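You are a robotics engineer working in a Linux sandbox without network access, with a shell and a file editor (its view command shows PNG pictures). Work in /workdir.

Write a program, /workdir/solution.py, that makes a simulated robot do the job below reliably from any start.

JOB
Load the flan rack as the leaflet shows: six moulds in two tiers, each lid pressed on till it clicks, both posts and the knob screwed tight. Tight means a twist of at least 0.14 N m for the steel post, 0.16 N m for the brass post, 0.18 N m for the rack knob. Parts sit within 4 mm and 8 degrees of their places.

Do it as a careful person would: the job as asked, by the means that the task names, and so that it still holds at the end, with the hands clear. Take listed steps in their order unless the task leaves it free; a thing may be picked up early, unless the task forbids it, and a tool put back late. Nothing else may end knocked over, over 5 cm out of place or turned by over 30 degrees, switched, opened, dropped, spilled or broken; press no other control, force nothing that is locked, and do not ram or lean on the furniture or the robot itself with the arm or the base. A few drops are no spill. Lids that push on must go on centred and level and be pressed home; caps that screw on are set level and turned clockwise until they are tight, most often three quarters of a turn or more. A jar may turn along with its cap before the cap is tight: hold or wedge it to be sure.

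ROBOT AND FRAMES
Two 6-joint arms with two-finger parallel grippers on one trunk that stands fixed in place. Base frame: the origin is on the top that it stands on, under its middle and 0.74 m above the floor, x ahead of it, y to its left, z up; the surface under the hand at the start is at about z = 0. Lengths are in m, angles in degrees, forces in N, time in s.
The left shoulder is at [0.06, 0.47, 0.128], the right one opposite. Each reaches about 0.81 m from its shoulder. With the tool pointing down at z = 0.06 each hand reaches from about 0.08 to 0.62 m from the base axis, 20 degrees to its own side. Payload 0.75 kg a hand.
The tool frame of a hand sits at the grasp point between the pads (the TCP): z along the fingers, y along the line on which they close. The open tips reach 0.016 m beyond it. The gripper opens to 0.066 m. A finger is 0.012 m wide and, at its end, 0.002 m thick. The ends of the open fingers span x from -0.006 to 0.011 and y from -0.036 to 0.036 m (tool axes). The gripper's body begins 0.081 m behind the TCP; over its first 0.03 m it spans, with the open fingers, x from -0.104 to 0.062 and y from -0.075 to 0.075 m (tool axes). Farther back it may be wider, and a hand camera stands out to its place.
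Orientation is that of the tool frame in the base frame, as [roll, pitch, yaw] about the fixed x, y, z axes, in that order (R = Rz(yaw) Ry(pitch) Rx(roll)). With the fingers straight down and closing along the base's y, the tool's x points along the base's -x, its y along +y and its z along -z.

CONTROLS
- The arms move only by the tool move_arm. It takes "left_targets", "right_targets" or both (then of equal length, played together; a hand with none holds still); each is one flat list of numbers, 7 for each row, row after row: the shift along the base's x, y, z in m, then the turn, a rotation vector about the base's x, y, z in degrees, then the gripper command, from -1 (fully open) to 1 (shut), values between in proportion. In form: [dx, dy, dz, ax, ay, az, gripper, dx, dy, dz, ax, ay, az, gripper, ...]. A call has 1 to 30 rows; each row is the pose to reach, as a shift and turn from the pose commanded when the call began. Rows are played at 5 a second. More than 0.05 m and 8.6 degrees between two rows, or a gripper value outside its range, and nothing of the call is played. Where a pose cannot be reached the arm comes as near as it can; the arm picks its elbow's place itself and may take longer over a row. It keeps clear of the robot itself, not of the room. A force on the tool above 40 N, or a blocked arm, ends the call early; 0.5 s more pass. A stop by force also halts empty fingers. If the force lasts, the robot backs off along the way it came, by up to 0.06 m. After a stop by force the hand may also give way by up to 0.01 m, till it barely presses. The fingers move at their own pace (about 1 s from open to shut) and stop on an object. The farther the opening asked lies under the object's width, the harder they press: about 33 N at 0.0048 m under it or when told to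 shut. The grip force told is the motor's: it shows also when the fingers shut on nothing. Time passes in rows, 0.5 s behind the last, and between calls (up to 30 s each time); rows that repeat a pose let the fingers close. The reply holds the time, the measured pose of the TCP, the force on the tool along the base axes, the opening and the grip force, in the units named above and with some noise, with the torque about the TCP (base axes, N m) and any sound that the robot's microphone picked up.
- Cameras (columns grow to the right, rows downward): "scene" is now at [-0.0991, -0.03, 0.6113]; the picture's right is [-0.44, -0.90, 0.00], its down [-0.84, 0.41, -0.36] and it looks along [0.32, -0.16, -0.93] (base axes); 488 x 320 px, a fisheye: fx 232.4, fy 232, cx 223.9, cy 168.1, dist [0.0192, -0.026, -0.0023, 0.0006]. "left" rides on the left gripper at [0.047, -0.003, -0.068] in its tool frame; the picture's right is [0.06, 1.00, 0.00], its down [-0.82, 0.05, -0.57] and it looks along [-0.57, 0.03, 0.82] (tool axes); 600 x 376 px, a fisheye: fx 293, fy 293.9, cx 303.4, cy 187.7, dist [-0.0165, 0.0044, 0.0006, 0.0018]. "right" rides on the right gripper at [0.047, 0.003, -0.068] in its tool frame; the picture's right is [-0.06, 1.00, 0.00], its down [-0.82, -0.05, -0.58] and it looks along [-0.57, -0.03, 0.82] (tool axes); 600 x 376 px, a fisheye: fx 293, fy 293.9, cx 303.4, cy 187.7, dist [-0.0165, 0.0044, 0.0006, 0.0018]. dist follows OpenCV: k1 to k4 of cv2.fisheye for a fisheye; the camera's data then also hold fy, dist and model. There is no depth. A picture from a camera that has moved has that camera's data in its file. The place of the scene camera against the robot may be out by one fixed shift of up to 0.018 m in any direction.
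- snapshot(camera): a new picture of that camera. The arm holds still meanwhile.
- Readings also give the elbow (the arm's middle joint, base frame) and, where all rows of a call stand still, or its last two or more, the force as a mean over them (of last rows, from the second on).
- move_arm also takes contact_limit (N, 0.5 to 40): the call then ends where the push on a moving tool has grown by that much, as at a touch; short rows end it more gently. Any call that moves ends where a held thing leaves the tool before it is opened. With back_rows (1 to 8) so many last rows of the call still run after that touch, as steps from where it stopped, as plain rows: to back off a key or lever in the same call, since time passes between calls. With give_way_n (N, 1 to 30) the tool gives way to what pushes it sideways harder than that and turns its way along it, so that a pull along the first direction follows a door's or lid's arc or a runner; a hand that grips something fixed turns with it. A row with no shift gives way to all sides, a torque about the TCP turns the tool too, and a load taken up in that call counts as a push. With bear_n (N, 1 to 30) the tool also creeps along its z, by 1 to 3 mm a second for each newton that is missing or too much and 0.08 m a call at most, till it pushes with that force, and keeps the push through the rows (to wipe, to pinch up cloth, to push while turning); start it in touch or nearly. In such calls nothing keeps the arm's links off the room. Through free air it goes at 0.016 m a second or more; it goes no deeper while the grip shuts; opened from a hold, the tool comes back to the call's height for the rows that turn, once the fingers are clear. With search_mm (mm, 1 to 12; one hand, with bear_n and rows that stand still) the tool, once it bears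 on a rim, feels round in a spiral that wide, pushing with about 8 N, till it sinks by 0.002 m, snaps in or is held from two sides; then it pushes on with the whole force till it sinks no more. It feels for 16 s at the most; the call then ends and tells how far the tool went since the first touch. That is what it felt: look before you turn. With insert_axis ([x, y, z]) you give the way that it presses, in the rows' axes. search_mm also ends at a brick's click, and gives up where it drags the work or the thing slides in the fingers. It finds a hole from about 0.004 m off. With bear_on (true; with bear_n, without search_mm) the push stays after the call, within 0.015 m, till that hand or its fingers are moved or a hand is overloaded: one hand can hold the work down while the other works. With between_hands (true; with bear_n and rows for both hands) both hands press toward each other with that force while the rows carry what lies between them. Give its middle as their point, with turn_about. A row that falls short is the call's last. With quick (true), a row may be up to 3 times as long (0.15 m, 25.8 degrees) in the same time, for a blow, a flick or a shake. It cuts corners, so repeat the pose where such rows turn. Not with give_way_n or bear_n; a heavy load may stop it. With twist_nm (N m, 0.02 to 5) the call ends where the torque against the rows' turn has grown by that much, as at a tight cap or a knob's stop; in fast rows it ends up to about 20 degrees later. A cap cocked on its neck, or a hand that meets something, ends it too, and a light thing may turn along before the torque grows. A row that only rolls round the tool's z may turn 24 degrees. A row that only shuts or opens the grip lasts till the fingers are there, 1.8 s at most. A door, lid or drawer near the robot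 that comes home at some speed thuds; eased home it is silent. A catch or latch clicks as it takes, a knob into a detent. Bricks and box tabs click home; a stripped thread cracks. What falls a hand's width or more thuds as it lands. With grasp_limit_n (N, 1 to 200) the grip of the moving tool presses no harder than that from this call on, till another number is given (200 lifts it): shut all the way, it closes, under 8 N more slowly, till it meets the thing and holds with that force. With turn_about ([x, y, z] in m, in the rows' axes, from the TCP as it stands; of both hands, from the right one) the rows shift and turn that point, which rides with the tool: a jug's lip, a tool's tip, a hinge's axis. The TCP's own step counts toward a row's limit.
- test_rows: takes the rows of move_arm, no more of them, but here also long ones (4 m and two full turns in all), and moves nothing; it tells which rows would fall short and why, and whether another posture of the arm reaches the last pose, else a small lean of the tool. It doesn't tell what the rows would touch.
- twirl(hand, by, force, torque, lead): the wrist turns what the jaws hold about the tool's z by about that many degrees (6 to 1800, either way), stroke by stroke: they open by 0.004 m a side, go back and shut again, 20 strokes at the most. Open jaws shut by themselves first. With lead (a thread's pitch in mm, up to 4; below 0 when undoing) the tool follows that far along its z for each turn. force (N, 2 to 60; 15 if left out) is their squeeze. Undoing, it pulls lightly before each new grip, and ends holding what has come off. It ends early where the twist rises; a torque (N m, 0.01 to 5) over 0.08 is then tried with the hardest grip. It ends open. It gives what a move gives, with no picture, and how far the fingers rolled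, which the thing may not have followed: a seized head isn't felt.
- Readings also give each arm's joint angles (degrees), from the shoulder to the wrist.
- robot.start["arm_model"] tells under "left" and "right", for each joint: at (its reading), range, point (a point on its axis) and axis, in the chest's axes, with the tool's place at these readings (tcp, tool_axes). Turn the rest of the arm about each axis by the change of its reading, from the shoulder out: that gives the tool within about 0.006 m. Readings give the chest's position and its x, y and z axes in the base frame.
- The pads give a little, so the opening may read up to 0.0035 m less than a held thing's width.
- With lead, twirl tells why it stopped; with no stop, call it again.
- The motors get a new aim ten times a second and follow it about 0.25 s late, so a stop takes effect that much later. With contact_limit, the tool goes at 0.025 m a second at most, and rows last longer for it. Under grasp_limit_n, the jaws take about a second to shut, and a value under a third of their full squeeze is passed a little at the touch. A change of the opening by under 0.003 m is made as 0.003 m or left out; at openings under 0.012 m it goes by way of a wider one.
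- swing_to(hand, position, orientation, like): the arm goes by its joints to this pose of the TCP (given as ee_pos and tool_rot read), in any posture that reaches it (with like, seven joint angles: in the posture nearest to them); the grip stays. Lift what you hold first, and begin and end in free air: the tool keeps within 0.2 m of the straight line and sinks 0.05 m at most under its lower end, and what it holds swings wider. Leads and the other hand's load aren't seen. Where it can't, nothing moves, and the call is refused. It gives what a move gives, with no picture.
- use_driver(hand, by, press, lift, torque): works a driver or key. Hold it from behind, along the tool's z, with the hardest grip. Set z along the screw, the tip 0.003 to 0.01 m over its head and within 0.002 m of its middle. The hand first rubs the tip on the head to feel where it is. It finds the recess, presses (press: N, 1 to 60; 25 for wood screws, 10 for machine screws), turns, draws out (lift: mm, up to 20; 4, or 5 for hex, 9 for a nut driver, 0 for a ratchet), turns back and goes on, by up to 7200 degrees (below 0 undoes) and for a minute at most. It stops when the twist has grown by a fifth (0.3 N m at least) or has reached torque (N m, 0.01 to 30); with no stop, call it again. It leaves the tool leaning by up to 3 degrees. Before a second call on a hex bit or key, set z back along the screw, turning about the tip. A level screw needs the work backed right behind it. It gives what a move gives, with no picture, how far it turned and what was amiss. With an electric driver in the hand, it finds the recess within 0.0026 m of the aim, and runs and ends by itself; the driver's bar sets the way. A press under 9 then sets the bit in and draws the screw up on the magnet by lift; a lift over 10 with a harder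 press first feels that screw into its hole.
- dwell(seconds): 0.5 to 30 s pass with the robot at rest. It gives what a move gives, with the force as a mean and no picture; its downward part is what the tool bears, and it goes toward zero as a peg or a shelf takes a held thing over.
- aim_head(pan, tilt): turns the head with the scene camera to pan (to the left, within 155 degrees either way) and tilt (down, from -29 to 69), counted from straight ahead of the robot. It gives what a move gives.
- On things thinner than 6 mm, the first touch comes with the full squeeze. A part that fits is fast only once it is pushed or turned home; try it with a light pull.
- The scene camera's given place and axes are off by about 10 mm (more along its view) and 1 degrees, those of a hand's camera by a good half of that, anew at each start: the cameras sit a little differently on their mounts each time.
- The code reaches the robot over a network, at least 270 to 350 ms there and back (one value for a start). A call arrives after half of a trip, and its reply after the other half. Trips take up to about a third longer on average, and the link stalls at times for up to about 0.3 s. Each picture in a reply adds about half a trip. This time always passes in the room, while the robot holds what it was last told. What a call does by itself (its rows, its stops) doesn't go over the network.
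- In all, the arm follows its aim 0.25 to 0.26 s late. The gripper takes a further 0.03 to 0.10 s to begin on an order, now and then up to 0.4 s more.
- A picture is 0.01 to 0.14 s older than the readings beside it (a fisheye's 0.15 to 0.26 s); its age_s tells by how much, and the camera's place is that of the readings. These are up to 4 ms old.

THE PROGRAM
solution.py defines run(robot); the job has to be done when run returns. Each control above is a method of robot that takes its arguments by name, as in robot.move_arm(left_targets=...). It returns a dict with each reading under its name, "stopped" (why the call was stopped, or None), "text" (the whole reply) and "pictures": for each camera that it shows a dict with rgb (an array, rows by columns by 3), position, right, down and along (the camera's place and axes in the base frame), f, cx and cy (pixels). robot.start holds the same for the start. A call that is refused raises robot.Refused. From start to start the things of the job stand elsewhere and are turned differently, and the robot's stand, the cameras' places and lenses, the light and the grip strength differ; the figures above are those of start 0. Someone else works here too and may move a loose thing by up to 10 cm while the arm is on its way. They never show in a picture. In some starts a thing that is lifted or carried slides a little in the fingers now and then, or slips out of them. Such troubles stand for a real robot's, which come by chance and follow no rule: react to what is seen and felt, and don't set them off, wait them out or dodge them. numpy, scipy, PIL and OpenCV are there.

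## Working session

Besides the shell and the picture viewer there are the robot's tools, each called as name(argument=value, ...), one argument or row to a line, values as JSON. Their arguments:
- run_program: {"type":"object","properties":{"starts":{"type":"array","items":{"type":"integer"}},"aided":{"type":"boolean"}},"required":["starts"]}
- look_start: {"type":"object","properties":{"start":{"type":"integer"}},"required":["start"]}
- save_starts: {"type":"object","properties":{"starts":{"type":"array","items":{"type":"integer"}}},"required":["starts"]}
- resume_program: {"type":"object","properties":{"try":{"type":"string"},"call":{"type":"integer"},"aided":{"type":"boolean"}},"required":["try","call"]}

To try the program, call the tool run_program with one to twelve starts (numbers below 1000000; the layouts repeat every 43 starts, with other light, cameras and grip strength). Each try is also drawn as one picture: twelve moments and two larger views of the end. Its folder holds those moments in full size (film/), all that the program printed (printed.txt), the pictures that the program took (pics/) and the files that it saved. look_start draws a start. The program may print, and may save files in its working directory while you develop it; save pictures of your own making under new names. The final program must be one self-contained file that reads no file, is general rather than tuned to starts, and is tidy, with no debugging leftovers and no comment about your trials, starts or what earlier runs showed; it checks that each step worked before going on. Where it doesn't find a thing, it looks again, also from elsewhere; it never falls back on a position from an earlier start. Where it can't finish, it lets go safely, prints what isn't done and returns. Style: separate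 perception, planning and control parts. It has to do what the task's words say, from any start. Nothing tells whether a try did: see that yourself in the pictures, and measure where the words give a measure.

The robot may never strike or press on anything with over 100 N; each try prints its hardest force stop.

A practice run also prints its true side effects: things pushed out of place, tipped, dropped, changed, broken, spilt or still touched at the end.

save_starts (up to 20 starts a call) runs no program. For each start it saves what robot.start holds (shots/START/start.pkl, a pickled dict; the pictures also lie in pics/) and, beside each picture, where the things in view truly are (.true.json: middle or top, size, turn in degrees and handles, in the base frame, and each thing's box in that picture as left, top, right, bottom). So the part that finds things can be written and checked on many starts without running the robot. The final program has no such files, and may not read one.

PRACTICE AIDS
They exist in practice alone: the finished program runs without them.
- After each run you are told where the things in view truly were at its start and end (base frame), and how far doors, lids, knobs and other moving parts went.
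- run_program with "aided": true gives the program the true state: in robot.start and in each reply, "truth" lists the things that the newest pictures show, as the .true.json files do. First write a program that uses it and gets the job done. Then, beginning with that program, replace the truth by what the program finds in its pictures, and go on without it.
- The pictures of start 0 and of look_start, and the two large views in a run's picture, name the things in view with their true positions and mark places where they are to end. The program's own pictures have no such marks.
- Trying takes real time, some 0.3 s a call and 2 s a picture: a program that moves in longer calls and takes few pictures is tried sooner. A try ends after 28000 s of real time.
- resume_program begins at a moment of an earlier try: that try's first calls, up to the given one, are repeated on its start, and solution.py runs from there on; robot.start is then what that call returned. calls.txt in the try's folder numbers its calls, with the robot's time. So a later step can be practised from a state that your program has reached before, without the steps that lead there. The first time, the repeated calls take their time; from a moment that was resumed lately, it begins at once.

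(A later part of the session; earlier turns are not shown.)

run_program(
  starts=[44,45,46,49,55,52],
  aided=true,
)

```text
start 44: the program ran to its end; ended at 1993 s after 1182 calls; force stops 0; side effects: none; picture: runs/029_start44/film.png
truly, at the start (base frame, m): flan rack base middle [0.325, -0.072, 0.013], turned -98.0 degrees; flan mould middle [0.15, 0.274, 0.021], turned -119.0 degrees; flan mould middle [0.233, 0.25, 0.027], turned -90.0 degrees; flan mould middle [0.215, 0.149, 0.027], turned 97.0 degrees; flan mould middle [0.298, 0.1, 0.027], turned -90.0 degrees; flan mould middle [0.384, 0.1, 0.027], turned -90.0 degrees; flan mould middle [0.468, 0.1, 0.027], turned -90.0 degrees; rack shelf middle [0.406, 0.282, 0.013], turned -90.0 degrees; rack cover middle [0.406, -0.422, 0.013], turned -90.0 degrees; mould lid middle [0.233, -0.48, 0.017], turned -90.0 degrees; mould lid middle [0.233, -0.39, 0.017], turned -90.0 degrees; mould lid middle [0.118, -0.235, 0.011], turned 148.0 degrees; mould lid middle [0.298, -0.24, 0.017], turned -90.0 degrees; mould lid middle [0.384, -0.24, 0.017], turned -90.0 degrees; mould lid middle [0.468, -0.24, 0.017], turned -90.0 degrees; steel post middle [0.312, 0.168, 0.052], turned -90.0 degrees
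truly, at the end (base frame, m): flan rack base middle [0.325, -0.072, 0.013], turned -98.0 degrees; flan mould middle [0.34, -0.127, 0.106], turned -133.0 degrees; flan mould middle [0.346, -0.124, 0.035], turned -146.0 degrees; flan mould middle [0.363, -0.033, 0.106], turned 74.0 degrees; flan mould middle [0.269, -0.065, 0.035], turned -99.0 degrees; flan mould middle [0.359, -0.028, 0.035], turned -99.0 degrees; flan mould middle [0.27, -0.059, 0.106], turned -179.0 degrees; rack shelf middle [0.325, -0.073, 0.089], turned -104.0 degrees; rack cover middle [0.324, -0.073, 0.16], turned -50.0 degrees; mould lid middle [0.269, -0.065, 0.062], turned -59.0 degrees; mould lid middle [0.34, -0.127, 0.132], turned -57.0 degrees; mould lid middle [0.346, -0.124, 0.062], turned -108.0 degrees; mould lid middle [0.27, -0.059, 0.132], turned -67.0 degrees; brass post middle [0.325, -0.072, 0.136], turned -90.0 degrees; rack knob middle [0.325, -0.072, 0.181], turned -88.0 degrees; lid tray middle [0.348, -0.36, 0.006], turned -90.0 degrees
#690 Trouble: the left arm cannot reach there.
#747 Trouble: the fingers do not get round the mould.
#1182 The rack is loaded.

start 45: the program ran to its end; ended at 1674 s after 1000 calls; force stops 0; side effects: none; picture: runs/029_start45/film.png
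truly, at the start (base frame, m): flan rack base middle [0.293, -0.055, 0.013], turned 89.0 degrees; flan mould middle [0.097, 0.264, 0.021], turned 36.0 degrees; flan mould middle [0.24, 0.281, 0.027], turned -19.0 degrees; flan mould middle [0.233, 0.16, 0.027], turned -90.0 degrees; flan mould middle [0.298, 0.083, 0.027], turned 108.0 degrees; flan mould middle [0.384, 0.1, 0.027], turned -90.0 degrees; flan mould middle [0.468, 0.1, 0.027], turned -90.0 degrees; rack shelf middle [0.406, 0.282, 0.013], turned -90.0 degrees; rack cover middle [0.406, -0.422, 0.013], turned -90.0 degrees; mould lid middle [0.264, -0.469, 0.017], turned 174.0 degrees; mould lid middle [0.233, -0.39, 0.017], turned -90.0 degrees; mould lid middle [0.156, -0.209, 0.011], turned 178.0 degrees; mould lid middle [0.298, -0.24, 0.017], turned -90.0 degrees; mould lid middle [0.384, -0.24, 0.017], turned -90.0 degrees; mould lid middle [0.468, -0.24, 0.017], turned -90.0 degrees; steel post middle [0.312, 0.168, 0.052], turned -90.0 degrees
truly, at the end (base frame, m): flan rack base middle [0.293, -0.055, 0.013], turned 89.0 degrees; flan mould middle [0.349, -0.055, 0.106], turned -5.0 degrees; flan mould middle [0.264, -0.103, 0.106], turned -70.0 degrees; flan mould middle [0.349, -0.057, 0.035], turned -91.0 degrees; flan mould middle [0.264, -0.103, 0.035], turned 96.0 degrees; flan mould middle [0.265, -0.006, 0.106], turned -149.0 degrees; rack shelf middle [0.292, -0.054, 0.089], turned -150.0 degrees; rack cover middle [0.293, -0.055, 0.16], turned -33.0 degrees; mould lid middle [0.264, -0.103, 0.062], turned -44.0 degrees; mould lid middle [0.349, -0.057, 0.062], turned 167.0 degrees; mould lid middle [0.264, -0.103, 0.132], turned -73.0 degrees; mould lid middle [0.265,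 -0.006, 0.132], turned -21.0 degrees; brass post middle [0.293, -0.055, 0.136], turned -77.0 degrees; rack knob middle [0.293, -0.055, 0.181], turned -66.0 degrees; lid tray middle [0.348, -0.36, 0.006], turned -90.0 degrees; yellow t-shirt middle [0.391, 0.518, 0.037], its own corners (two of the hem, then the upper outer ends) [[0.388, 0.522, 0.029], [0.397, 0.513, 0.006], [0.413, 0.587, 0.006], [0.402, 0.438, 0.026]], the middle of its top edge [0.453, 0.522, 0.01], 21% lying open
#1000 The rack is loaded.

start 46: the program ran to its end; ended at 1014 s after 434 calls; force stops 0; side effects: flan post1 is still touched; picture: runs/029_start46/film.png
truly, at the start (base frame, m): flan rack base middle [0.379, -0.065, 0.013], turned 3.0 degrees; flan mould middle [0.233, 0.34, 0.027], turned -90.0 degrees; flan mould middle [0.233, 0.25, 0.027], turned -90.0 degrees; flan mould middle [0.22, 0.157, 0.027], turned 129.0 degrees; flan mould middle [0.298, 0.1, 0.027], turned -90.0 degrees; flan mould middle [0.385, 0.089, 0.027], turned -136.0 degrees; flan mould middle [0.468, 0.1, 0.027], turned -90.0 degrees; rack shelf middle [0.406, 0.282, 0.013], turned -90.0 degrees; rack cover middle [0.406, -0.422, 0.013], turned -90.0 degrees; mould lid middle [0.233, -0.48, 0.017], turned -90.0 degrees; mould lid middle [0.233, -0.39, 0.017], turned -90.0 degrees; mould lid middle [0.053, -0.198, 0.011], turned 118.0 degrees; mould lid middle [0.298, -0.24, 0.017], turned -90.0 degrees; mould lid middle [0.384, -0.24, 0.017], turned -90.0 degrees; mould lid middle [0.468, -0.24, 0.017], turned -90.0 degrees; steel post middle [0.312, 0.168, 0.052], turned -90.0 degrees
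truly, at the end (base frame, m): flan rack base middle [0.379, -0.065, 0.013], turned 3.0 degrees; flan mould middle [0.233, 0.34, 0.027], turned -90.0 degrees; flan mould middle [0.382, -0.121, 0.035], turned -121.0 degrees; flan mould middle [0.22, 0.157, 0.027], turned 129.0 degrees; flan mould middle [0.426, -0.035, 0.035], turned -110.0 degrees; flan mould middle [0.33, -0.039, 0.035], turned -155.0 degrees; flan mould middle [0.468, 0.1, 0.027], turned -90.0 degrees; rack shelf middle [0.406, 0.282, 0.013], turned -90.0 degrees; rack cover middle [0.406, -0.422, 0.013], turned -90.0 degrees; mould lid middle [0.233, -0.48, 0.017], turned -90.0 degrees; mould lid middle [0.382, -0.121, 0.062], turned -69.0 degrees; mould lid middle [0.426, -0.035, 0.062], turned 41.0 degrees; mould lid middle [0.298, -0.24, 0.017], turned -90.0 degrees; mould lid middle [0.33, -0.039, 0.062], turned -68.0 degrees; mould lid middle [0.468, -0.24, 0.017], turned -90.0 degrees; steel post middle [-0.024, 0.214, 0.116], turned -111.0 degrees
#269 Trouble: the left arm was stopped: stopped in row 10 (left hand): the held thing left the tool; the commanded pose is now the measured one.
#319 Trouble: the steel post is out of reach.
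#367 Trouble: the steel post is not where it was seen.
#430 Trouble: the left arm cannot reach there.
#432 Trouble: the left arm cannot reach there.
#434 Trouble: the left arm cannot reach there.
ve exception, another exception occurred:

Traceback (most recent call last):
  File "solution.py", line 2380, in run
    try: _job(REC)
         ~~~~^^^^^
  File "solution.py", line 2206, in run
    job.work()
    ~~~~~~~~^^
  File "solution.py", line 2290, in outer
    r = inner(self, *a, **kw)
  File "solution.py", line 2193, in work
    print('Trouble: %s.' % trouble)
    ~~~~~^^^^^^^^^^^^^^^^^^^^^^^^^^
  File "solution.py", line 2240, in print
    if len(_TROUBLES) > _MOST[0]: raise RuntimeError('enough')
                                  ^^^^^^^^^^^^^^^^^^^^^^^^^^^^
RuntimeError: enough

start 49: the program ran to its end; ended at 348 s after 156 calls; force stops 0; side effects: none; picture: runs/029_start49/film.png
truly, at the start (base frame, m): flan rack base middle [0.351, -0.064, 0.013], turned -172.0 degrees; flan mould middle [0.233, 0.34, 0.027], turned -90.0 degrees; flan mould middle [0.233, 0.25, 0.027], turned -90.0 degrees; flan mould middle [0.233, 0.16, 0.027], turned -90.0 degrees; flan mould middle [0.298, 0.1, 0.027], turned -90.0 degrees; flan mould middle [0.376, 0.143, 0.027], turned 71.0 degrees; flan mould middle [0.468, 0.1, 0.027], turned -90.0 degrees; rack shelf middle [0.406, 0.282, 0.013], turned -90.0 degrees; rack cover middle [0.406, -0.422, 0.013], turned -90.0 degrees; mould lid middle [0.233, -0.48, 0.017], turned -90.0 degrees; mould lid middle [0.233, -0.39, 0.017], turned -90.0 degrees; mould lid middle [0.136, -0.194, 0.011], turned -147.0 degrees; mould lid middle [0.298, -0.24, 0.017], turned -90.0 degrees; mould lid middle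 [0.384, -0.24, 0.017], turned -90.0 degrees; mould lid middle [0.468, -0.24, 0.017], turned -90.0 degrees; steel post middle [0.312, 0.168, 0.052], turned -90.0 degrees
truly, at the end (base frame, m): flan rack base middle [0.351, -0.064, 0.013], turned -172.0 degrees; flan mould middle [0.402, -0.085, 0.035], turned -162.0 degrees; flan mould middle [0.343, -0.009, 0.035], turned -101.0 degrees; flan mould middle [0.093, 0.026, 0.021], turned -135.0 degrees; flan mould middle [0.298, 0.1, 0.027], turned -90.0 degrees; flan mould middle [0.376, 0.143, 0.027], turned 71.0 degrees; flan mould middle [0.468, 0.1, 0.027], turned -90.0 degrees; rack shelf middle [0.406, 0.282, 0.013], turned -90.0 degrees; rack cover middle [0.406, -0.422, 0.013], turned -90.0 degrees; mould lid middle [0.233, -0.48, 0.017], turned -90.0 degrees; mould lid middle [0.233, -0.39, 0.017], turned -90.0 degrees; mould lid middle [0.136, -0.194, 0.011], turned -147.0 degrees; mould lid middle [0.298, -0.24, 0.017], turned -90.0 degrees; mould lid middle [0.384, -0.24, 0.017], turned -90.0 degrees; mould lid middle [0.468, -0.24, 0.017], turned -90.0 degrees; steel post middle [0.312, 0.168, 0.052], turned -90.0 degrees
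#156 Trouble: the mould is not where it was seen.
solution.py:154: RuntimeWarning: invalid value encountered in sqrt
  reach = np.sqrt((self.longest - spare) ** 2 - (wrist[2] - self.shoulder[2]) ** 2)
#156 Trouble: the right arm cannot reach there.
#156 Trouble: the right arm cannot reach there.
#156 Trouble: the right arm cannot reach there.
#156 Trouble: the right arm cannot reach there.
#156 Trouble: the right arm cannot reach there.
ve exception, another exception occurred:

Traceback (most recent call last):
  File "solution.py", line 2380, in run
    try: _job(REC)
         ~~~~^^^^^
  File "solution.py", line 2206, in run
    job.work()
    ~~~~~~~~^^
  File "solution.py", line 2290, in outer
    r = inner(self, *a, **kw)
  File "solution.py", line 2193, in work
    print('Trouble: %s.' % trouble)
    ~~~~~^^^^^^^^^^^^^^^^^^^^^^^^^^
  File "solution.py", line 2240, in print
    if len(_TROUBLES) > _MOST[0]: raise RuntimeError('enough')
                                  ^^^^^^^^^^^^^^^^^^^^^^^^^^^^
RuntimeError: enough

start 55: the program ran to its end; ended at 2194 s after 1244 calls; force stops 0; side effects: none; picture: runs/029_start55/film.png
truly, at the start (base frame, m): flan rack base middle [0.257, -0.118, 0.013], turned 82.0 degrees; flan mould middle [0.233, 0.29, 0.027], turned -90.0 degrees; flan mould middle [0.233, 0.2, 0.027], turned -90.0 degrees; flan mould middle [0.158, 0.131, 0.021], turned -3.0 degrees; flan mould middle [0.298, 0.05, 0.027], turned -90.0 degrees; flan mould middle [0.387, 0.061, 0.027], turned -103.0 degrees; flan mould middle [0.468, 0.05, 0.027], turned -90.0 degrees; rack shelf middle [0.406, 0.232, 0.013], turned -90.0 degrees; rack cover middle [0.406, -0.472, 0.013], turned -90.0 degrees; mould lid middle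 [0.233, -0.53, 0.017], turned -90.0 degrees; mould lid middle [0.233, -0.44, 0.017], turned -90.0 degrees; mould lid middle [0.132, -0.354, 0.011], turned 91.0 degrees; mould lid middle [0.298, -0.29, 0.017], turned -90.0 degrees; mould lid middle [0.384, -0.29, 0.017], turned -90.0 degrees; mould lid middle [0.468, -0.29, 0.017], turned -90.0 degrees; steel post middle [0.312, 0.118, 0.052], turned -90.0 degrees
truly, at the end (base frame, m): flan rack base middle [0.259, -0.122, 0.013], turned 80.0 degrees; flan mould middle [0.222, -0.165, 0.035], turned -24.0 degrees; flan mould middle [0.314, -0.133, 0.035], turned -110.0 degrees; flan mould middle [0.24, -0.069, 0.035], turned -136.0 degrees; flan mould middle [0.223, -0.166, 0.106], turned 32.0 degrees; rack shelf middle [0.259, -0.123, 0.089], turned -160.0 degrees; rack cover middle [0.26, -0.122, 0.16], turned -42.0 degrees; mould lid middle [0.222, -0.165, 0.062], turned -71.0 degrees; mould lid middle [0.223, -0.166, 0.132], turned 30.0 degrees; mould lid middle [0.24, -0.069, 0.062], turned -79.0 degrees; mould lid middle [0.314, -0.133, 0.062], turned -70.0 degrees; mould lid middle [0.24, -0.071, 0.132], turned -11.0 degrees; rack knob middle [0.259, -0.122, 0.181], turned -66.0 degrees; lid tray middle [0.348, -0.41, 0.006], turned -90.0 degrees; yellow t-shirt middle [0.391, 0.468, 0.037], its own corners (two of the hem, then the upper outer ends) [[0.388, 0.472, 0.029], [0.397, 0.463, 0.006], [0.413, 0.537, 0.006], [0.402, 0.388, 0.026]], the middle of its top edge [0.453, 0.472, 0.01], 21% lying open; white wash basket middle [0.398, 0.475, 0.04], turned 0.0 degrees
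#408 Trouble: the left arm was stopped: stopped in row 12 (left hand): the held thing left the tool; the commanded pose is now the measured one.
#457 Trouble: the shelf is not where it was seen.
#750 Trouble: the fingers do not get round the mould.
#802 Trouble: the fingers do not get round the mould.
#920 Trouble: the mould that is to get its lid does not show.
#1244 The rack is loaded.
Traceback (most recent call last):
  File "solution.py", line 2380, in run
    try: _job(REC)
         ~~~~^^^^^
  File "solution.py", line 2209, in run
    print('Not done: %s.' % ', '.join(job.undone()) if job.undone() else 'The rack is loaded.')
    ~~~~~^^^^^^^^^^^^^^^^^^^^^^^^^^^^^^^^^^^^^^^^^^^^^^^^^^^^^^^^^^^^^^^^^^^^^^^^^^^^^^^^^^^^^^
  File "solution.py", line 2240, in print
    if len(_TROUBLES) > _MOST[0]: raise RuntimeError('enough')
                                  ^^^^^^^^^^^^^^^^^^^^^^^^^^^^
RuntimeError: enough

start 52: the program ran to its end; ended at 1841 s after 1083 calls; force stops 0; side effects: none; picture: runs/029_start52/film.png
truly, at the start (base frame, m): flan rack base middle [0.227, -0.129, 0.013], turned -97.0 degrees; flan mould middle [0.234, 0.195, 0.027], turned -178.0 degrees; flan mould middle [0.14, 0.2, 0.021], turned 123.0 degrees; flan mould middle [0.233, 0.11, 0.027], turned -90.0 degrees; flan mould middle [0.298, 0.05, 0.027], turned -90.0 degrees; flan mould middle [0.384, 0.05, 0.027], turned -90.0 degrees; flan mould middle [0.46, 0.085, 0.027], turned 1.0 degrees; rack shelf middle [0.406, 0.232, 0.013], turned -90.0 degrees; rack cover middle [0.406, -0.472, 0.013], turned -90.0 degrees; mould lid middle [0.233, -0.53, 0.017], turned -90.0 degrees; mould lid middle [0.233, -0.44, 0.017], turned -90.0 degrees; mould lid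 middle [0.054, -0.31, 0.011], turned -65.0 degrees; mould lid middle [0.298, -0.29, 0.017], turned -90.0 degrees; mould lid middle [0.384, -0.29, 0.017], turned -90.0 degrees; mould lid middle [0.468, -0.29, 0.017], turned -90.0 degrees; steel post middle [0.312, 0.118, 0.052], turned -90.0 degrees
truly, at the end (base frame, m): flan rack base middle [0.227, -0.13, 0.013], turned -97.0 degrees; flan mould middle [0.172, -0.123, 0.035], turned 164.0 degrees; flan mould middle [0.261, -0.086, 0.106], turned 113.0 degrees; flan mould middle [0.248, -0.182, 0.035], turned -116.0 degrees; flan mould middle [0.261, -0.086, 0.035], turned -76.0 degrees; flan mould middle [0.171, -0.121, 0.106], turned -179.0 degrees; flan mould middle [0.247, -0.182, 0.106], turned -47.0 degrees; rack shelf middle [0.227, -0.129, 0.089], turned -99.0 degrees; rack cover middle [0.228, -0.13, 0.16], turned -42.0 degrees; mould lid middle [0.261, -0.086, 0.062], turned -71.0 degrees; mould lid middle [0.171, -0.121, 0.132], turned -76.0 degrees; mould lid middle [0.172, -0.123, 0.062], turned -58.0 degrees; mould lid middle [0.248, -0.182, 0.062], turned -65.0 degrees; mould lid middle [0.247, -0.182, 0.132], turned -20.0 degrees; steel post middle [0.227, -0.13, 0.06], turned 157.0 degrees; brass post middle [0.227, -0.13, 0.136], turned -67.0 degrees
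#663 Trouble: the fingers do not get round the mould.
#1083 The rack is loaded.
```

```bash
cd /workdir && cat src/f_arm.py && sed -n 95,184p src/a_geometry.py
```

```text
# ======================================================================================
# Control: one arm
# ======================================================================================
SHOULDER, ELBOW, WRIST_ROLL = np.eye(6)[[1, 2, 5]]


class Arm:
    """Moves one arm, allowing for its joints' friction and sag and for errors in its readings.

    q is what the joints read and aim what their motors were told. A joint comes to rest short
    of its aim by its friction, its sag and a remainder, the bias, which is learnt on the way;
    lead is that part of the aim which makes up for friction.
    hold is the pose of the held thing in the tool's frame; shunned lists grasps that have failed.
    """

    FRICTION = np.array([0.27, 0.66, 0.5, 0.15, 0.17, 0.4]) * DEG
    SAG = np.array([0, 2.3, 2.1, 0, 0, 0]) * DEG
    STIFFNESS = np.array([43, 265, 227, 10, 37, 10])
    ROLL_RANGE = 162 * DEG
    SNUG, THREAD_STIFFNESS = 0.07, 0.01 / DEG

    def __init__(self, robot, side):
        self.robot, self.side = robot, side
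        self.kin = Kinematics(robot.start['arm_model'][side], np.array(robot.start['chest position']))
        self.offsets, self.grip = np.zeros(6), -1.0
        self.held = self.hold = None
        self.sounds, self.idle_twists, self.shunned = [], [], []
        self.read(robot.start)
        self.mount = inverse(self.tool) @ Picture(robot.start['pictures'][side]).pose
        self.guess_aim()

    def read(self, reply):
        def value(name):
            return np.array(reply[self.side + '_' + name], float)
        seed = value('joint angles')[Kinematics.JOINTS] * DEG
        turn = Rotation.from_euler('xyz', value('tool_rot'), degrees=True).as_matrix()
        exact = self.kin.solve(pose(value('ee_pos'), turn), seed)
        self.q = seed if exact is None or np.abs(exact - seed).max() > 0.3 * DEG else exact
        self.gap, self.squeeze = float(value('finger_gap')), float(value('grip_force'))
        self.twist = -value('wrist_torque') @ turn[:, 2]
        if reply.get('heard'):
            self.sounds.append(str(reply['heard']))

    @property
    def tool(self):
        return self.kin.forward(self.q + self.offsets)

    def points(self):
        """Points on the hand and on what it holds, in the tool's frame."""
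        hand = hand_points(max(self.gap, FULL_GAP * (1 - self.grip) / 2))
        return np.vstack([hand, load_points(self.held.kind, self.hold)]) if self.held else hand

    def pin(self, picture):
        """Give one of this arm's pictures its camera's pose by the present calibration."""
        tool = self.kin.forward(picture.joints + self.offsets)
        picture.pose = tool @ self.mount
        hide_fingers(picture, tool, picture.gap)
        return picture

    def look(self):
        data = self.robot.snapshot(camera=self.side)['pictures'][self.side]
        return self.pin(Picture(data, self.side, self.q, self.gap))

    def sag(self, q):
        return -self.kin.chain(q)[1][2] * self.SAG

    def lag(self):
        return self.aim + self.sag(self.q) - self.q

    def guess_aim(self):
        """After a call that moved the motors' aim by itself, take it to lie where the arm rests."""
        self.aim, self.bias, self.lead, self.aim_known = self.q - self.sag(self.q), np.zeros(6), np.zeros(6), False

    def relax(self):
        """Aim the motors at where the arm is, so that it presses on nothing."""
        self.lead = np.zeros(6)
        if self.aim_known:
            self.play([self.q - self.sag(self.q) + self.bias])
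        else:
            self.swing(self.q)

    def draw_in(self):
        """Bend the elbow, in case that the arm is stretched out straight."""
        self.swing(self.posture(self.kin.drawn_in(self.tool, 20 * MM), self.q))

    def swing(self, q):
        """Go by the joints to a posture near by. Afterwards the motors' aim is known."""
        aim = q - self.sag(q)
        target = self.kin.forward(aim)
        angles = Rotation.from_matrix(target[:3, :3]).as_euler('xyz', degrees=True)
        try:
            self.read(self.robot.swing_to(hand=self.side, position=target[:3, 3].tolist(),
                                          orientation=angles.tolist(), like=np.insert(aim / DEG, 2, 0).tolist()))
        except self.robot.Refused:
            return
        self.aim, self.bias, self.aim_known = aim, np.zeros(6), True

    def send(self, steps, aim, **options):
        """Play rows of shifts and turns that end at this aim."""
        rows = np.array([[*step[:3], *step[3:] / DEG, self.grip] for step in steps])
        try:
            reply = self.robot.move_arm(**{self.side + '_targets': rows.ravel().tolist()}, **options)
        except self.robot.Refused as refusal:
            raise Trouble('a move of the %s arm was refused: %s' % (self.side, refusal))
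        self.read(reply)
        self.aim = aim
        if reply['stopped'] or 'out of reach' in reply['text']:
            self.guess_aim()
        if reply['stopped']:
            raise Trouble('the %s arm was stopped: %s' % (self.side, reply['stopped']))

    def play(self, aims, **options):
        start = self.kin.forward(self.aim)
        self.send([step_between(start, self.kin.forward(aim)) for aim in aims], aims[-1], **options)

    def posture(self, tool, seed):
        """The joint readings, near the seed, that give this pose."""
        q = self.kin.solve(tool, seed + self.offsets + ELBOW * max(2 * self.kin.STRAIGHTEST - seed[2], 0))
        if q is None or q[2] < 0.6 * self.kin.STRAIGHTEST or np.any(
                (q - self.offsets < self.kin.low + 5 * DEG) | (q - self.offsets > self.kin.high - 5 * DEG)):
            raise Trouble('the %s arm cannot reach there' % self.side)
        return q - self.offsets

    def track(self, postures):
        """Lead each joint through the postures, its aim running ahead by what friction takes.

        A joint that is to stand still keeps its aim, less that lead.
        """
        level, last, aims = self.aim - self.lead + self.sag(self.q), self.q, []
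        self.lead = np.zeros(6)
        for q in postures:
            moves = np.abs(q - last) > 0.02 * DEG
            self.lead = np.where(moves, np.sign(q - last) * self.FRICTION, self.lead)
            last, level = np.where(moves, q, last), np.where(moves, q + self.bias, level)
            aims.append(level - self.sag(last) + self.lead)
        self.play(aims)

    def bound_bias(self):
        """The bias, as far as it agrees with where the free arm has come to rest."""
        return np.clip(self.bias, self.lag() - self.FRICTION, self.lag() + self.FRICTION)

    def follow(self, tools, touching=False):
        """Go through poses that are one row apart. Only a way through free air tells the bias."""
        postures = [self.q]
        for tool in tools:
            postures.append(self.posture(tool, postures[-1]))
        for first in range(1, len(postures), 29):
            start, stretch = self.q, postures[first:first + 29]
            self.track(stretch + stretch[-1:])
            if not touching:
                last_step = stretch[-1] - ([start] * 4 + stretch)[-4]
                sure = (np.abs(last_step) > 0.25 * DEG) & (np.abs(self.q - start) > 0.15 * DEG)
                self.bias = np.where(sure, self.lag() - np.sign(last_step) * self.FRICTION, self.bound_bias())

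    def move(self, target, pace=30 * MM, touching=False):
        self.follow(between(self.kin, self.tool, target, pace)[1:], touching)

    def slopes(self, point):
        """How a point that rides with the tool moves with each joint."""
        tool, jacobian = self.kin.chain(self.q + self.offsets)
        return jacobian[:3] + np.cross(jacobian[3:].T, tool[:3, :3] @ point).T

    def wrist_bends(self, point, shift, way):
        """The turns of the wrist's two bending joints that shift a point of the tool so, except along this way."""
        return np.r_[0, 0, 0, np.linalg.solve(np.c_[self.slopes(point)[:, 3:5], way], shift)[:2], 0]

    def settle(self, target, point=TIP, way=UP, tolerance=0.5 * MM):
        """Bring a point of the tool onto the line that leads this way to its place in the target pose.

        Only the wrist bends for it, since the large joints go by jerks of some millimetres.
        """
        for _ in range(6):
            turns = self.wrist_bends(point, apply(target, point) - apply(self.tool, point), way)
            turns *= np.abs(turns) * np.linalg.norm(self.slopes(point), axis=0) > tolerance
            if not turns.any():
                break
            self.track([self.q + np.clip(turns, -DEG, DEG)] * 2)
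            self.bias = self.bound_bias()

    def centre(self, target):
        """Bring the fingers, which are near this pose, closely to it."""
        miss = step_between(self.tool, target)
        if np.linalg.norm(miss[:3]) > 3.5 * MM or np.linalg.norm(miss[3:5]) > DEG:
            self.move(target, 5 * MM)
        self.settle(target)

    def dip_way(self, point):
        """How a point of the tool moves in a dip, for each unit of height."""
        return self.slopes(point)[:, 1] / self.slopes(point)[2, 1]

    def give(self, point, force):
        """How far the shoulder lets a point of the tool yield to this force from below."""
        return force * self.slopes(point)[2, 1] ** 2 / self.STIFFNESS[1]

    def dip(self, point, rise, short):
        """Raise or lower a point of the tool by the shoulder alone. The other joints stick, so it keeps its line.

        It may end short by so much, where it meets something; if it stops sooner, it is aimed farther.
        """
        slope = self.slopes(point)[2, 1]
        goal = self.q[1] + rise / slope
        for _ in range(3):
            turn, count = SHOULDER * (goal - self.q[1]), int(abs(rise) / (3 * MM)) + 1
            self.track([self.q + turn * min(k + 1, count) / count for k in range(count + 1)])
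            if (goal - self.q[1]) * slope * np.sign(rise) < short:
                return
            self.bias = self.bias + SHOULDER * np.clip(goal - self.q[1], -0.4 * DEG, 0.4 * DEG)

    def before_dip(self, target, point, rise):
        """The pose from which a dip by rise leads to the target."""
        q = self.posture(target, self.q) + self.offsets
        return self.kin.forward(q + SHOULDER * rise / self.slopes(point)[2, 1])

    def press(self, force):
        """Come down on what lies just under the finger tips, and bear on it for a moment with about this force.

        Each joint is aimed on by as much as its share of the force bends it, so that nothing is pushed sideways.
        """
        slopes = self.slopes(TIP)[2]
        rest = np.where(SHOULDER, self.q - self.sag(self.q) + self.bias, self.aim - self.lead)
        touch = rest - SHOULDER * (np.sign(slopes[1]) * self.FRICTION + 3 * MM / slopes[1])
        self.lead = np.zeros(6)
        self.play([touch - share * force * slopes / self.STIFFNESS
                   for share in (0, 0, 0.25, 0.5, 0.75, 1, 1, 1, 1, 0.66, 0.33, 0)] + [rest] * 2)

    def roll_left(self, way):
        """How far the wrist can still roll clockwise (way 1) or back (way -1), seen from above."""
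        return self.ROLL_RANGE - way * self.kin.spin * self.aim[5]

    def roll(self, angle):
        count = max(int(np.ceil(abs(angle) / (20 * DEG))), 1)
        axis = self.kin.forward(self.aim)[:3, 2]
        self.send([np.r_[0, 0, 0, axis * angle * k / count] for k in range(1, count + 1)],
                  self.aim + WRIST_ROLL * self.kin.spin * angle)

    def swivel(self, point, angle):
        """Roll clockwise about a point of the tool. The wrist bends to keep it in place; the large joints bear on."""
        place, postures = apply(self.tool, point), [self.q]
        for _ in range(int(angle / (6 * DEG))):
            q = postures[-1] + WRIST_ROLL * self.kin.spin * 6 * DEG
            postures.append(q + self.wrist_bends(point, place - apply(self.kin.forward(q + self.offsets), point), UP))
        self.lead[:3] = 0
        self.track(postures + postures[-1:])

    def wind(self, goal, stride):
        """Roll clockwise by strides, and in small steps once it goes hard, till the twist has reached the goal.

        It also ends where the fingers slip or the wrist runs out. Gives the twists since the thing has come
        snug, over and above the wrist's own friction.
        """
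        twists, gap = [], self.gap
        while len(twists) < 7 and abs(self.gap - gap) < MM and not (len(twists) > 2 and np.mean(twists[-3:]) > goal):
            step = np.clip((goal - np.mean(twists[-2:])) / self.THREAD_STIFFNESS, DEG, 4 * DEG) if twists else stride
            step = min(step, self.roll_left(1))
            if step < 0.9 * DEG:
                break
            self.roll(step)
            twists.append(self.twist - np.mean(self.idle_twists))
            if np.mean(twists) < self.SNUG:
                self.idle_twists.append(self.twist)
                twists = []
        return twists

    def clicked(self):
        return any('snap' in sound or 'click' in sound for sound in self.sounds)

    def aim_fingers(self, gap):
        """The fingers go to this gap in the course of the next move."""
        self.grip = 1 - 2 * gap / FULL_GAP

    def open(self, gap, bearing_on=False):
        if not bearing_on:
            self.relax()
        self.aim_fingers(gap)
        self.held = None
        for _ in range(3):
            self.play([self.aim] * 2)
            if self.gap > gap - 4 * MM:
                return
        raise Trouble('the %s hand does not open' % self.side)

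    def shut(self, squeeze):
        self.relax()
        self.aim_fingers(0)
        for _ in range(3):
            self.play([self.aim] * 3, grasp_limit_n=squeeze)
            if self.squeeze > 0.6 * min(squeeze, 30):
                return

    def grips(self, kind):
        return self.grip > 0.99 and kind.width - 5 * MM < self.gap < kind.width + 4 * MM
    """The frame turned about its own z."""
    return frame @ upright((0, 0, 0), yaw)


def tool_rotation(yaw, lean=0.0):
    """Fingers down, the camera looking toward yaw, the tips leaning that way by lean."""
    return rot(yaw * UP) @ rot([0, -lean, 0]) @ np.diag([-1.0, 1.0, -1.0])


def tool_yaw(tool):
    return yaw_of(tool[:3, :3] @ tool_rotation(0))


class Kinematics:
    """The six moving joints of one arm, from the robot's own arm model.

    swing and spin tell which way the first joint turns about the vertical, and the last about the tool's z.
    """

    JOINTS = [0, 1, 3, 4, 5, 6]
    STRAIGHTEST = 14 * DEG

    def __init__(self, model, chest):
        def pick(key):
            return np.array(model[key], float)[self.JOINTS]
        self.home = pick('at') * DEG
        self.points = pick('point') + chest
        self.axes = pick('axis') / np.linalg.norm(pick('axis'), axis=1)[:, None]
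        self.low, self.high = pick('range').T * DEG
        axes = Rotation.from_matrix(np.array(model['tool_axes']).T).as_matrix()
        self.tool = pose(np.array(model['tcp']) + chest, axes)
        self.axes[5] = axes[:, 2] * np.sign(self.axes[5] @ axes[:, 2])
        self.points[5] = self.tool[:3, 3]
        self.shoulder = self.points[1]
        self.swing, self.spin = np.sign(self.axes[0, 2]), np.sign(self.axes[5] @ axes[:, 2])
        self.wrist = np.r_[apply(inverse(self.tool), self.points[4]), 1]
        self.longest = self.stretch(self.forward(np.r_[self.home[:2], self.STRAIGHTEST, self.home[3:]]))

    def chain(self, q):
        """The tool's pose and its Jacobian."""
        turn, shift, points, axes = np.eye(3), np.zeros(3), [], []
        for axis, point, angle in zip(self.axes, self.points, q - self.home):
            points.append(turn @ point + shift)
            axes.append(turn @ axis)
            turn = turn @ rot(axis * angle)
            shift = points[-1] - turn @ point
        tool = pose(shift, turn) @ self.tool
        return tool, np.vstack([np.cross(axes, tool[:3, 3] - points).T, np.array(axes).T])

    def forward(self, q):
        return self.chain(q)[0]

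    def stretch(self, tools):
        """How far from the shoulder the wrist is at these tool poses."""
        return np.linalg.norm((tools @ self.wrist)[..., :3] - self.shoulder, axis=-1)

    def drawn_in(self, tool, spare):
        """The pose, shifted level toward the shoulder if need be, so that the arm has this much reach to spare."""
        wrist = (tool @ self.wrist)[:3]
        reach = np.sqrt((self.longest - spare) ** 2 - (wrist[2] - self.shoulder[2]) ** 2)
        return pose(min(reach - flat_distance(wrist, self.shoulder), 0) * heading(self.azimuth(wrist))) @ tool

    def bends(self, tools):
        """By how much the wrist is bent at these poses; negative where the forearm has to roll over for it."""
        upper, fore = (np.linalg.norm(np.cross(self.points[k] - self.points[2], self.axes[2])) for k in (1, 4))
        wrists, length = tools @ self.wrist, self.stretch(tools)
        slope = np.arcsin((wrists[:, 2] - self.shoulder[2]) / length) - np.arccos(
            np.minimum((fore ** 2 + length ** 2 - upper ** 2) / (2 * fore * length), 1))
        ahead, up = (tools[:, :3, 2] * heading(self.azimuth(wrists.T))).sum(1), tools[:, 2, 2]
        along, down = ahead * np.cos(slope) + up * np.sin(slope), ahead * np.sin(slope) - up * np.cos(slope)
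        return np.arccos(np.clip(along, -1, 1)) * np.sign(down + 0.1)

    def azimuth(self, point):
        return np.arctan2(point[1] - self.shoulder[1], point[0] - self.shoulder[0])

    def roll(self, tool):
        """How far the camera looks away from the direction in which the arm reaches."""
        return wrap(tool_yaw(tool) - self.azimuth(tool @ self.wrist))

    def solve(self, target, seed):
        """Joint angles near the seed that give this pose, or None."""
        q = np.array(seed, float)
        for _ in range(25):
            tool, jacobian = self.chain(q)
            error = step_between(tool, target)
            if np.abs(error).max() < 1e-6:
                return q
            change = np.linalg.solve(jacobian.T @ jacobian + 1e-7 * np.eye(6), jacobian.T @ error)
            q += change * min(1.0, 0.5 / np.abs(change).max())
        return None
```

```bash
cd /workdir && cat src/e_plan.py; cat my/t.sh; ls runs/029_start49; sh my/t.sh 029_start49 135 157
```

```text
# ======================================================================================
# Planning
# ======================================================================================
# Obstacles are upright cylinders, one to a row: x, y, radius, top, and how much they count.
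# A Move is the way in which one arm takes a thing to a target: grasp is the tool's pose in the
# thing's frame, and turn is by how much the thing ends turned against the target's frame.
Move = namedtuple('Move', 'cost arm thing grasp turn')
COMFORT = 13 * MM
HOVER = 14 * MM
STAGING_COST, SHUNNING_COST = 45, 200
TRUNK = np.array([[0, 0, TRUNK_RADIUS + 5 * MM, 1.0, 1]])


def part_obstacles(things):
    return np.reshape([[x, y, radius, z + radius * np.sin(tilt_of(frame)), 1]
                       for frame, radius, low, high in solids_of(things)
                       for x, y, z in apply(frame, np.linspace(high * UP, low * UP, 5 if lies(frame) else 1))], (-1, 5))


def ground_obstacles(ground):
    """Foreign things are of unknown height: they are taken to rise steeply from their outline."""
    depth, places = depth_in(ground.foreign)[::8, ::8], TABLE.points[::8, ::8]
    keep = (depth > 6 * MM) & (depth < 0.16) & (flat_distance(places.T, (0, 0)).T > TRUNK_RADIUS + 40 * MM)
    rows = np.ones(keep.sum())
    return np.vstack([TRUNK, np.c_[places[keep][:, :2], 9 * MM * rows, np.maximum(1.75 * depth[keep], 0.11), 0.1 * rows]])


def hand_points(gap):
    """Points round the wrist, and on the underside of the fingers, the gripper's body, its outrigger and its camera."""
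    points = [40 * MM * heading(np.arange(8) * 45 * DEG) - height * UP for height in (0.13, 0.17, 0.21)]
    for side in (1, -1):
        front, back, outer_back, outer_front = finger_corners(gap, side, np.arange(0, 97, 8) * MM)
        points += [front, back, *np.linspace(outer_back, outer_front, 4)]
    for first, last, half, z in ((-40, 40, 75, -81), (-110, -50, 35, -95), (34, 64, 17, -62)):
        xs, ys = np.linspace(first, last, (last - first) // 14 + 2), np.linspace(-half, half, half // 7 + 2)
        points.append(np.array(list(product(xs, ys, [z]))) * MM)
    return np.vstack(points)


def load_points(kind, hold):
    return apply(hold, np.vstack([radius * heading(np.arange(0, 2 * np.pi, 12 * MM / max(radius, 15 * MM))) + end * UP
                                  for radius, *ends in kind.solids for end in ends]))


def spacings(tools, points, obstacles, margin):
    """For each pose, point and nearby obstacle: how far beside and how far above it the point is."""
    at = (points @ tools[:, :3, :3].transpose(0, 2, 1) + tools[:, None, :3, 3]).astype(np.float32)
    away = np.linalg.norm(tools[:, None, :2, 3] - obstacles[:, :2], axis=2).min(0) - obstacles[:, 2]
    widest = np.linalg.norm(at[..., :2] - tools[:, None, :2, 3], axis=2).max()
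    near = obstacles[(away < widest + margin) & (obstacles[:, 3] + margin > at[..., 2].min())].astype(np.float32)
    beside = np.hypot(at[..., 0, None] - near[:, 0], at[..., 1, None] - near[:, 1]) - near[:, 2]
    return beside, at[..., 2, None] - near[:, 3], near[:, 4]


def lift_needed(tools, points, obstacles, margin):
    beside, above, _ = spacings(tools, points, obstacles, margin + 5 * MM)
    return np.where(beside < margin, margin + 5 * MM - above, 0).max((1, 2), initial=0)


def pose_costs(kin, tools, points, obstacles, rise):
    """How awkward it is to work at each pose: crowded, stretched or twisted; infinite if out of reach."""
    spare = kin.longest - np.maximum(kin.stretch(tools), kin.stretch(pose(rise * UP) @ tools))
    rolls = np.abs([kin.roll(tool) for tool in tools])
    wrists = (tools @ kin.wrist)[:, :2] - kin.shoulder[:2]
    nearest = np.clip(-wrists @ kin.shoulder[:2] / (wrists ** 2).sum(1), 0, 1)[:, None] * wrists + kin.shoulder[:2]
    usable = (spare > 2 * MM) & (rolls < 150 * DEG) & (np.linalg.norm(nearest, axis=1) > TRUNK_RADIUS + 50 * MM)
    strains = np.maximum(np.abs(kin.bends(tools) - 68 * DEG) - 36 * DEG, 0)
    costs = 0.1 * (np.maximum(22 * MM - spare, 0) / MM) ** 2 + (rolls / (30 * DEG)) ** 2 + (strains / (2 * DEG)) ** 2
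    usable &= strains < 16 * DEG
    costs[~usable] = np.inf
    if usable.any():
        beside, above, weights = spacings(tools[usable], points, obstacles, COMFORT)
        costs[usable] += (np.maximum(COMFORT - np.maximum(beside, above).min(1), 0) / MM) ** 2 @ weights
    return costs


def resemblance(tools, others):
    """For each pose, how many of the others are much like it."""
    others = np.reshape(others, (-1, 4, 4))
    near = np.linalg.norm(tools[:, None, :3, 3] - others[:, :3, 3], axis=2) < 20 * MM
    return (near & (np.einsum('aij,bij->ab', tools[:, :3, :3], others[:, :3, :3]) > 1 + 2 * np.cos(25 * DEG))).sum(1)


def grasp_of(kind, yaw, lean):
    """The tool's pose in the part's frame. What is to be screwed is taken on the wrist's axis."""
    rotation, tip = tool_rotation(yaw, lean), TIP * [not kind.twist, 1, 1]
    return pose((kind.tips + 6 * MM * abs(np.sin(lean))) * UP - rotation @ tip, rotation)


def plan_righting(arm, thing, target, obstacles):
    """The hand leans one way to take a lying thing, and the other way to stand it up."""
    kind, turns, moves = thing.kind, np.arange(36) * 10 * DEG, []
    points, pads = hand_points(kind.opening), TIP - 0.22 * kind.width * UP
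    for rotation in (tool_rotation(0, kind.prone - 32 * DEG), tool_rotation(np.pi, 40 * DEG - kind.prone)):
        grasp = pose((kind.tips + 7 * MM) * UP - rotation @ pads, rotation)
        take, puts = (thing.pose @ grasp)[None], np.array([turned(target, turn) @ grasp for turn in turns])
        costs = (pose_costs(arm.kin, take, points, obstacles, kind.tips + 22 * MM)
                 + pose_costs(arm.kin, puts, points, obstacles, kind.clear) + SHUNNING_COST * resemblance(take, arm.shunned))
        if np.isfinite(costs.min()):
            moves.append(Move(costs.min(), arm, thing, grasp, turns[costs.argmin()]))
    return cheapest(moves)


def plan_move(arm, thing, target, obstacles, into_seat):
    """The least awkward way for this arm to take the thing to the target; None if there is none."""
    if lies(thing.pose):
        return plan_righting(arm, thing, target, obstacles)
    kind, yaws = thing.kind, np.arange(36) * 10 * DEG
    points, alike = hand_points(kind.opening), max(round(kind.period / (10 * DEG)), 1)
    rise = max(kind.clear, kind.entry + 6 * MM if into_seat else 0)
    most = 0 if into_seat and kind.twist else kind.lean
    best = None
    for lean in sorted(span(most, 4 * DEG), key=abs):
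        extra = abs(lean) / DEG * (3 if lean > 0 else 4)
        if lean < -16.1 * DEG or (best and extra >= best.cost):
            continue
        grasps = np.array([grasp_of(kind, yaw, lean) for yaw in yaws])
        take, put = (pose_costs(arm.kin, frame @ grasps, points, obstacles, height).reshape(-1, alike)
                     for frame, height in ((thing.pose, kind.clear + 15 * MM), (target, rise)))
        take += SHUNNING_COST * resemblance(thing.pose @ grasps, arm.shunned).reshape(-1, alike)
        costs = take.min(0) + put.min(0) + extra
        k = costs.argmin()
        if costs[k] < (best.cost if best else np.inf):
            taken, laid = take[:, k].argmin() * alike + k, put[:, k].argmin() * alike + k
            best = Move(costs[k], arm, thing, grasps[taken], yaws[laid] - yaws[taken])
    return best


def cheapest(moves):
    return min(filter(None, moves), key=lambda move: move.cost, default=None)


def free_spots(ground, things, kind, centres, within):
    """Some roomy places on the bare table, within this distance of all the centres if may be."""
    room = depth_in(ground.wood) + 20 * MM
    for x, y, radius, top, _ in np.vstack([TRUNK, part_obstacles(things)]):
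        room = np.minimum(room, TABLE.distances((x, y)) - radius - min(top, 0.15) / 4)
    too_far = np.max([np.maximum(TABLE.distances(centre) - within, 0) for centre in centres], axis=0)
    usable = (depth_in(ground.wood) > kind.radius + 8 * MM) & (room > kind.radius + 5 * MM)
    return [upright(spot) for spot in peaks(usable * (1 + np.minimum(room, 0.075) - too_far), TABLE, 30 * MM, 6, 0)]


def viewpoint(kin, thing, tool, obstacles):
    """A pose from which the camera sees the thing well, turned like the given one if it can be."""
    kind, azimuth = thing.kind, kin.azimuth(thing.position)
    ahead = TIP + [-0.25 * kind.radius, 0, max(35 * MM, 1.25 * kind.radius)]
    for rotation in [tool[:3, :3]] + [tool_rotation(azimuth, lean * DEG) for lean in range(0, 50, 8)]:
        view = pose(thing.extent[1] - rotation @ ahead, rotation)
        view = raised(view, lift_needed(view[None], hand_points(FULL_GAP), obstacles, 6 * MM)[0])
        if kin.stretch(view) < kin.longest - 3 * MM and abs(kin.roll(view)) < 160 * DEG:
            return view
    raise Trouble('there is no place from which to see the %s' % kind.name)


def between(kin, start, end, pace, bulge=0.0, split=1):
    """Poses one row apart from start to end, easing off at the end; split divides each row.

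    The hand turns the way round that the wrist allows; bulge bends the way to the left.
    """
    turn = kin.roll(end) - kin.roll(start) + wrap(kin.azimuth(end @ kin.wrist) - kin.azimuth(start @ kin.wrist))
    shift = end[:3, 3] - start[:3, 3]
    rest = rotvec(rot(-turn * UP) @ end[:3, :3] @ start[:3, :3].T)
    side = np.cross(UP, shift) / (np.hypot(*shift[:2]) + 1e-9)
    count = int(np.ceil(max(np.hypot(np.linalg.norm(shift), np.pi * bulge) / pace,
                            np.hypot(turn / 6.5, np.linalg.norm(rest) / 5) / DEG, 1e-3)))
    parts = np.r_[np.arange(count), [count - 0.4, count - 0.1] if count > 1 else [], count] / count
    parts = np.interp(np.arange((len(parts) - 1) * split + 1) / split, np.arange(len(parts)), parts)
    return np.array([pose(start[:3, 3] + part * shift + bulge * np.sin(np.pi * part) * side,
                          rot(part * turn * UP) @ rot(part * rest) @ start[:3, :3]) for part in parts])


def route(kin, start, goal, points, obstacles, pace=28 * MM):
    """Poses that lead up, over or round the obstacles as low as may be, and down to the goal."""
    bulges = (0, 0.05, -0.05, 0.1, -0.1, 0.15, -0.15) if flat_distance(start[:3, 3], goal[:3, 3]) > 0.06 else (0,)
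    for margin in (15 * MM, 9 * MM, 4 * MM, MM):
        best, best_cost = None, np.inf
        for bulge in bulges:
            if 2 * abs(bulge) > best_cost:
                break
            fine = between(kin, start, goal, pace, bulge, split=3)
            lifts = lift_needed(fine, points, obstacles, margin)
            tools, rows = fine[::3], np.arange(len(fine[::3]))
            needs = tools[:, 2, 3] + maximum_filter1d(lifts, 5)[::3]
            heights = (needs - pace * np.abs(rows[:, None] - rows)).max(1)
            heights = np.minimum(np.maximum.accumulate(heights), np.maximum.accumulate(heights[::-1])[::-1])
            cost = 2 * abs(bulge) + 4 * (heights.max() - tools[:, 2, 3].max())
            tools[:, 2, 3] = heights
            if cost < best_cost and kin.stretch(tools).max() < kin.longest:
                best, best_cost = tools, cost
        if best is not None:
            return [*between(kin, start, best[0], pace)[1:], *best[1:], *between(kin, best[-1], goal, pace)[1:]]
    raise Trouble('there is no way past the things on the table')


def waypoints(start, goal):
    """A hand that is to turn first comes near upright, and leans far over only once it has arrived."""
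    if np.linalg.norm(step_between(start, goal)[3:]) < 20 * DEG:
        return [goal]
    return [pose(tool[:3, 3], tool_rotation(tool_yaw(tool), -0.35 * np.arcsin(tool[2, 0])))
            for tool in (start, goal) if tilt_of(-tool) > 36 * DEG] + [goal]


def overview_poses(kin, variant):
    """Poses from which a hand's camera sees its half of the table; each variant has others."""
    side = np.sign(kin.shoulder[1])
    ahead, outward, turn = [(0, 0, 0), (0.025, 0.02, -8), (-0.01, -0.02, 8)][variant % 3]
    return [pose([x + ahead, side * (y + outward), 0.25], tool_rotation(side * (yaw + turn) * DEG, lean * DEG))
            for x, y, yaw, lean in ((0.33, 0.4, 0, 0), (0.42, 0.3, 0, 8), (0.35, 0.1, 0, 10), (0.25, 0.09, 0, 0),
                                    (0.28, 0.25, 0, 0), (0.17, 0.17, 0, -8), (0.13, 0.23, -165, -4),
                                    (0.11, 0.31, 0, -12), (0.2, 0.42, 0, 0))]


def calibration_poses(kin, place):
    rotations = [tool_rotation(kin.azimuth(place) + yaw * DEG, lean * DEG)
                 for yaw, lean in ((0, 8), (70, 0), (0, -10), (-70, 0), (0, 20))]
    return [pose(place + BASE_TOP * UP - rotation @ [-25 * MM, 0, 0.13], rotation) for rotation in rotations]


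def park_pose(kin):
    return pose([0.22, 0.37 * np.sign(kin.shoulder[1]), 0.24], tool_rotation(0))
# t.sh RUN FROM TO : trace between two calls, rolls folded
awk -v a=$2 -v b=$3 '{n=substr($1,2)+0} n>=a&&n<=b' /workdir/runs/$1/trace.txt | awk '/ roll /{printf "%s%s/%s ", (r?"":"      "), $3,$5; r=1; next} {if(r)print ""; r=0; print}' | sed 's/  */ /g; s/\[ /[/g' | cut -c1-${4:-200}
calls.txt
film
film.png
log.pkl
pics
printed.txt
solution.py
state_110.pkl
state_135.pkl
state_151.pkl
state_65.pkl
state_82.pkl
trace.txt
#135 sight_rack rack shot 135 sup 0.59 119 d [-0.4 -0.4 0.2] [0.1 0. 0.6]
#135 sight mould shot 135 sup 0.57 41 d [0.3 -0.2 0.4] [0. 0.1 0. ]
#135 placed true [343. -9.] z 14.0 tilt 0 yaw -101.0 r 55.6 ang 0.3 dyaw 71.0 base [351. -64.] -172.0
#135 === t 303 cpu 30 put on a mould 15
#135 choose left mould at [230. 160. 6.] lean 0 yaw -50 cost 0 spot [148. 48.] seat [302.3 -102.7 11.4]
#137 sight mould shot 137 sup 0.75 54 d [-1.1 0.6 -2.4] [0.2 0. -0. ]
#139 sight mould shot 139 sup 0.67 48 d [0.2 0.2 0.6] [0. 0.1 0. ]
#140 settle n 0 [-1.2 0.1] z 23.67 tilt [0.1 0.3] elbow 112
#141 settle n 0 [0. 0.2] z -1.91 tilt [0.1 0.1] elbow 114
#143 shut gap 49.90 N 15.40
#144 took left mould at [229.2 156.7 4.1] lean 0 yaw -40 cost 1 true [233. 159.] z 29.0 tilt 0 yaw -90.0
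#146 sight_held mould shot 146 sup 0.64 49 d [0.1 0.3 0.5] [-0.1 -0.5 -0. ]
#148 release: foot [148. 47.8 -2.3] tilt 0.3 q [79. 23.4 96. -3.4 60.2 -4.8] true [152. 51.] z 0.0 tilt 0 yaw -130.0
#151 laid down []
#151 === t 334 cpu 32 put on a mould 15
#151 choose right mould at [148. 48. 0.] lean 0 yaw 80 cost 0 spot None seat [302.3 -102.7 11.4]
#154 sight_rack rack shot 154 sup 0.69 171 d [2.6 2.2 1.9] [-0.3 0.2 -1.4]
#154 preview seat shift [0. -0. 0.]
#156 sight mould shot 156 sup 0.00 0 d [1. 6. -1.5] [0. 0. 0.]
#156 search_fallen mould shot 156 sup 0.35 38 d [10.8 60.4 22.5] [76.1 -18.1 3.2]
#156 !! Trouble: the mould is not where it was seen.
#156 !! Trouble: the right arm cannot reach there.
#156 !! Trouble: the right arm cannot reach there.
#156 !! Trouble: the right arm cannot reach there.
#156 !! Trouble: the right arm cannot reach there.
#156 !! Trouble: the right arm cannot reach there.
#156 Traceback (most recent call last):
#156 end t 347 cpu 37
```

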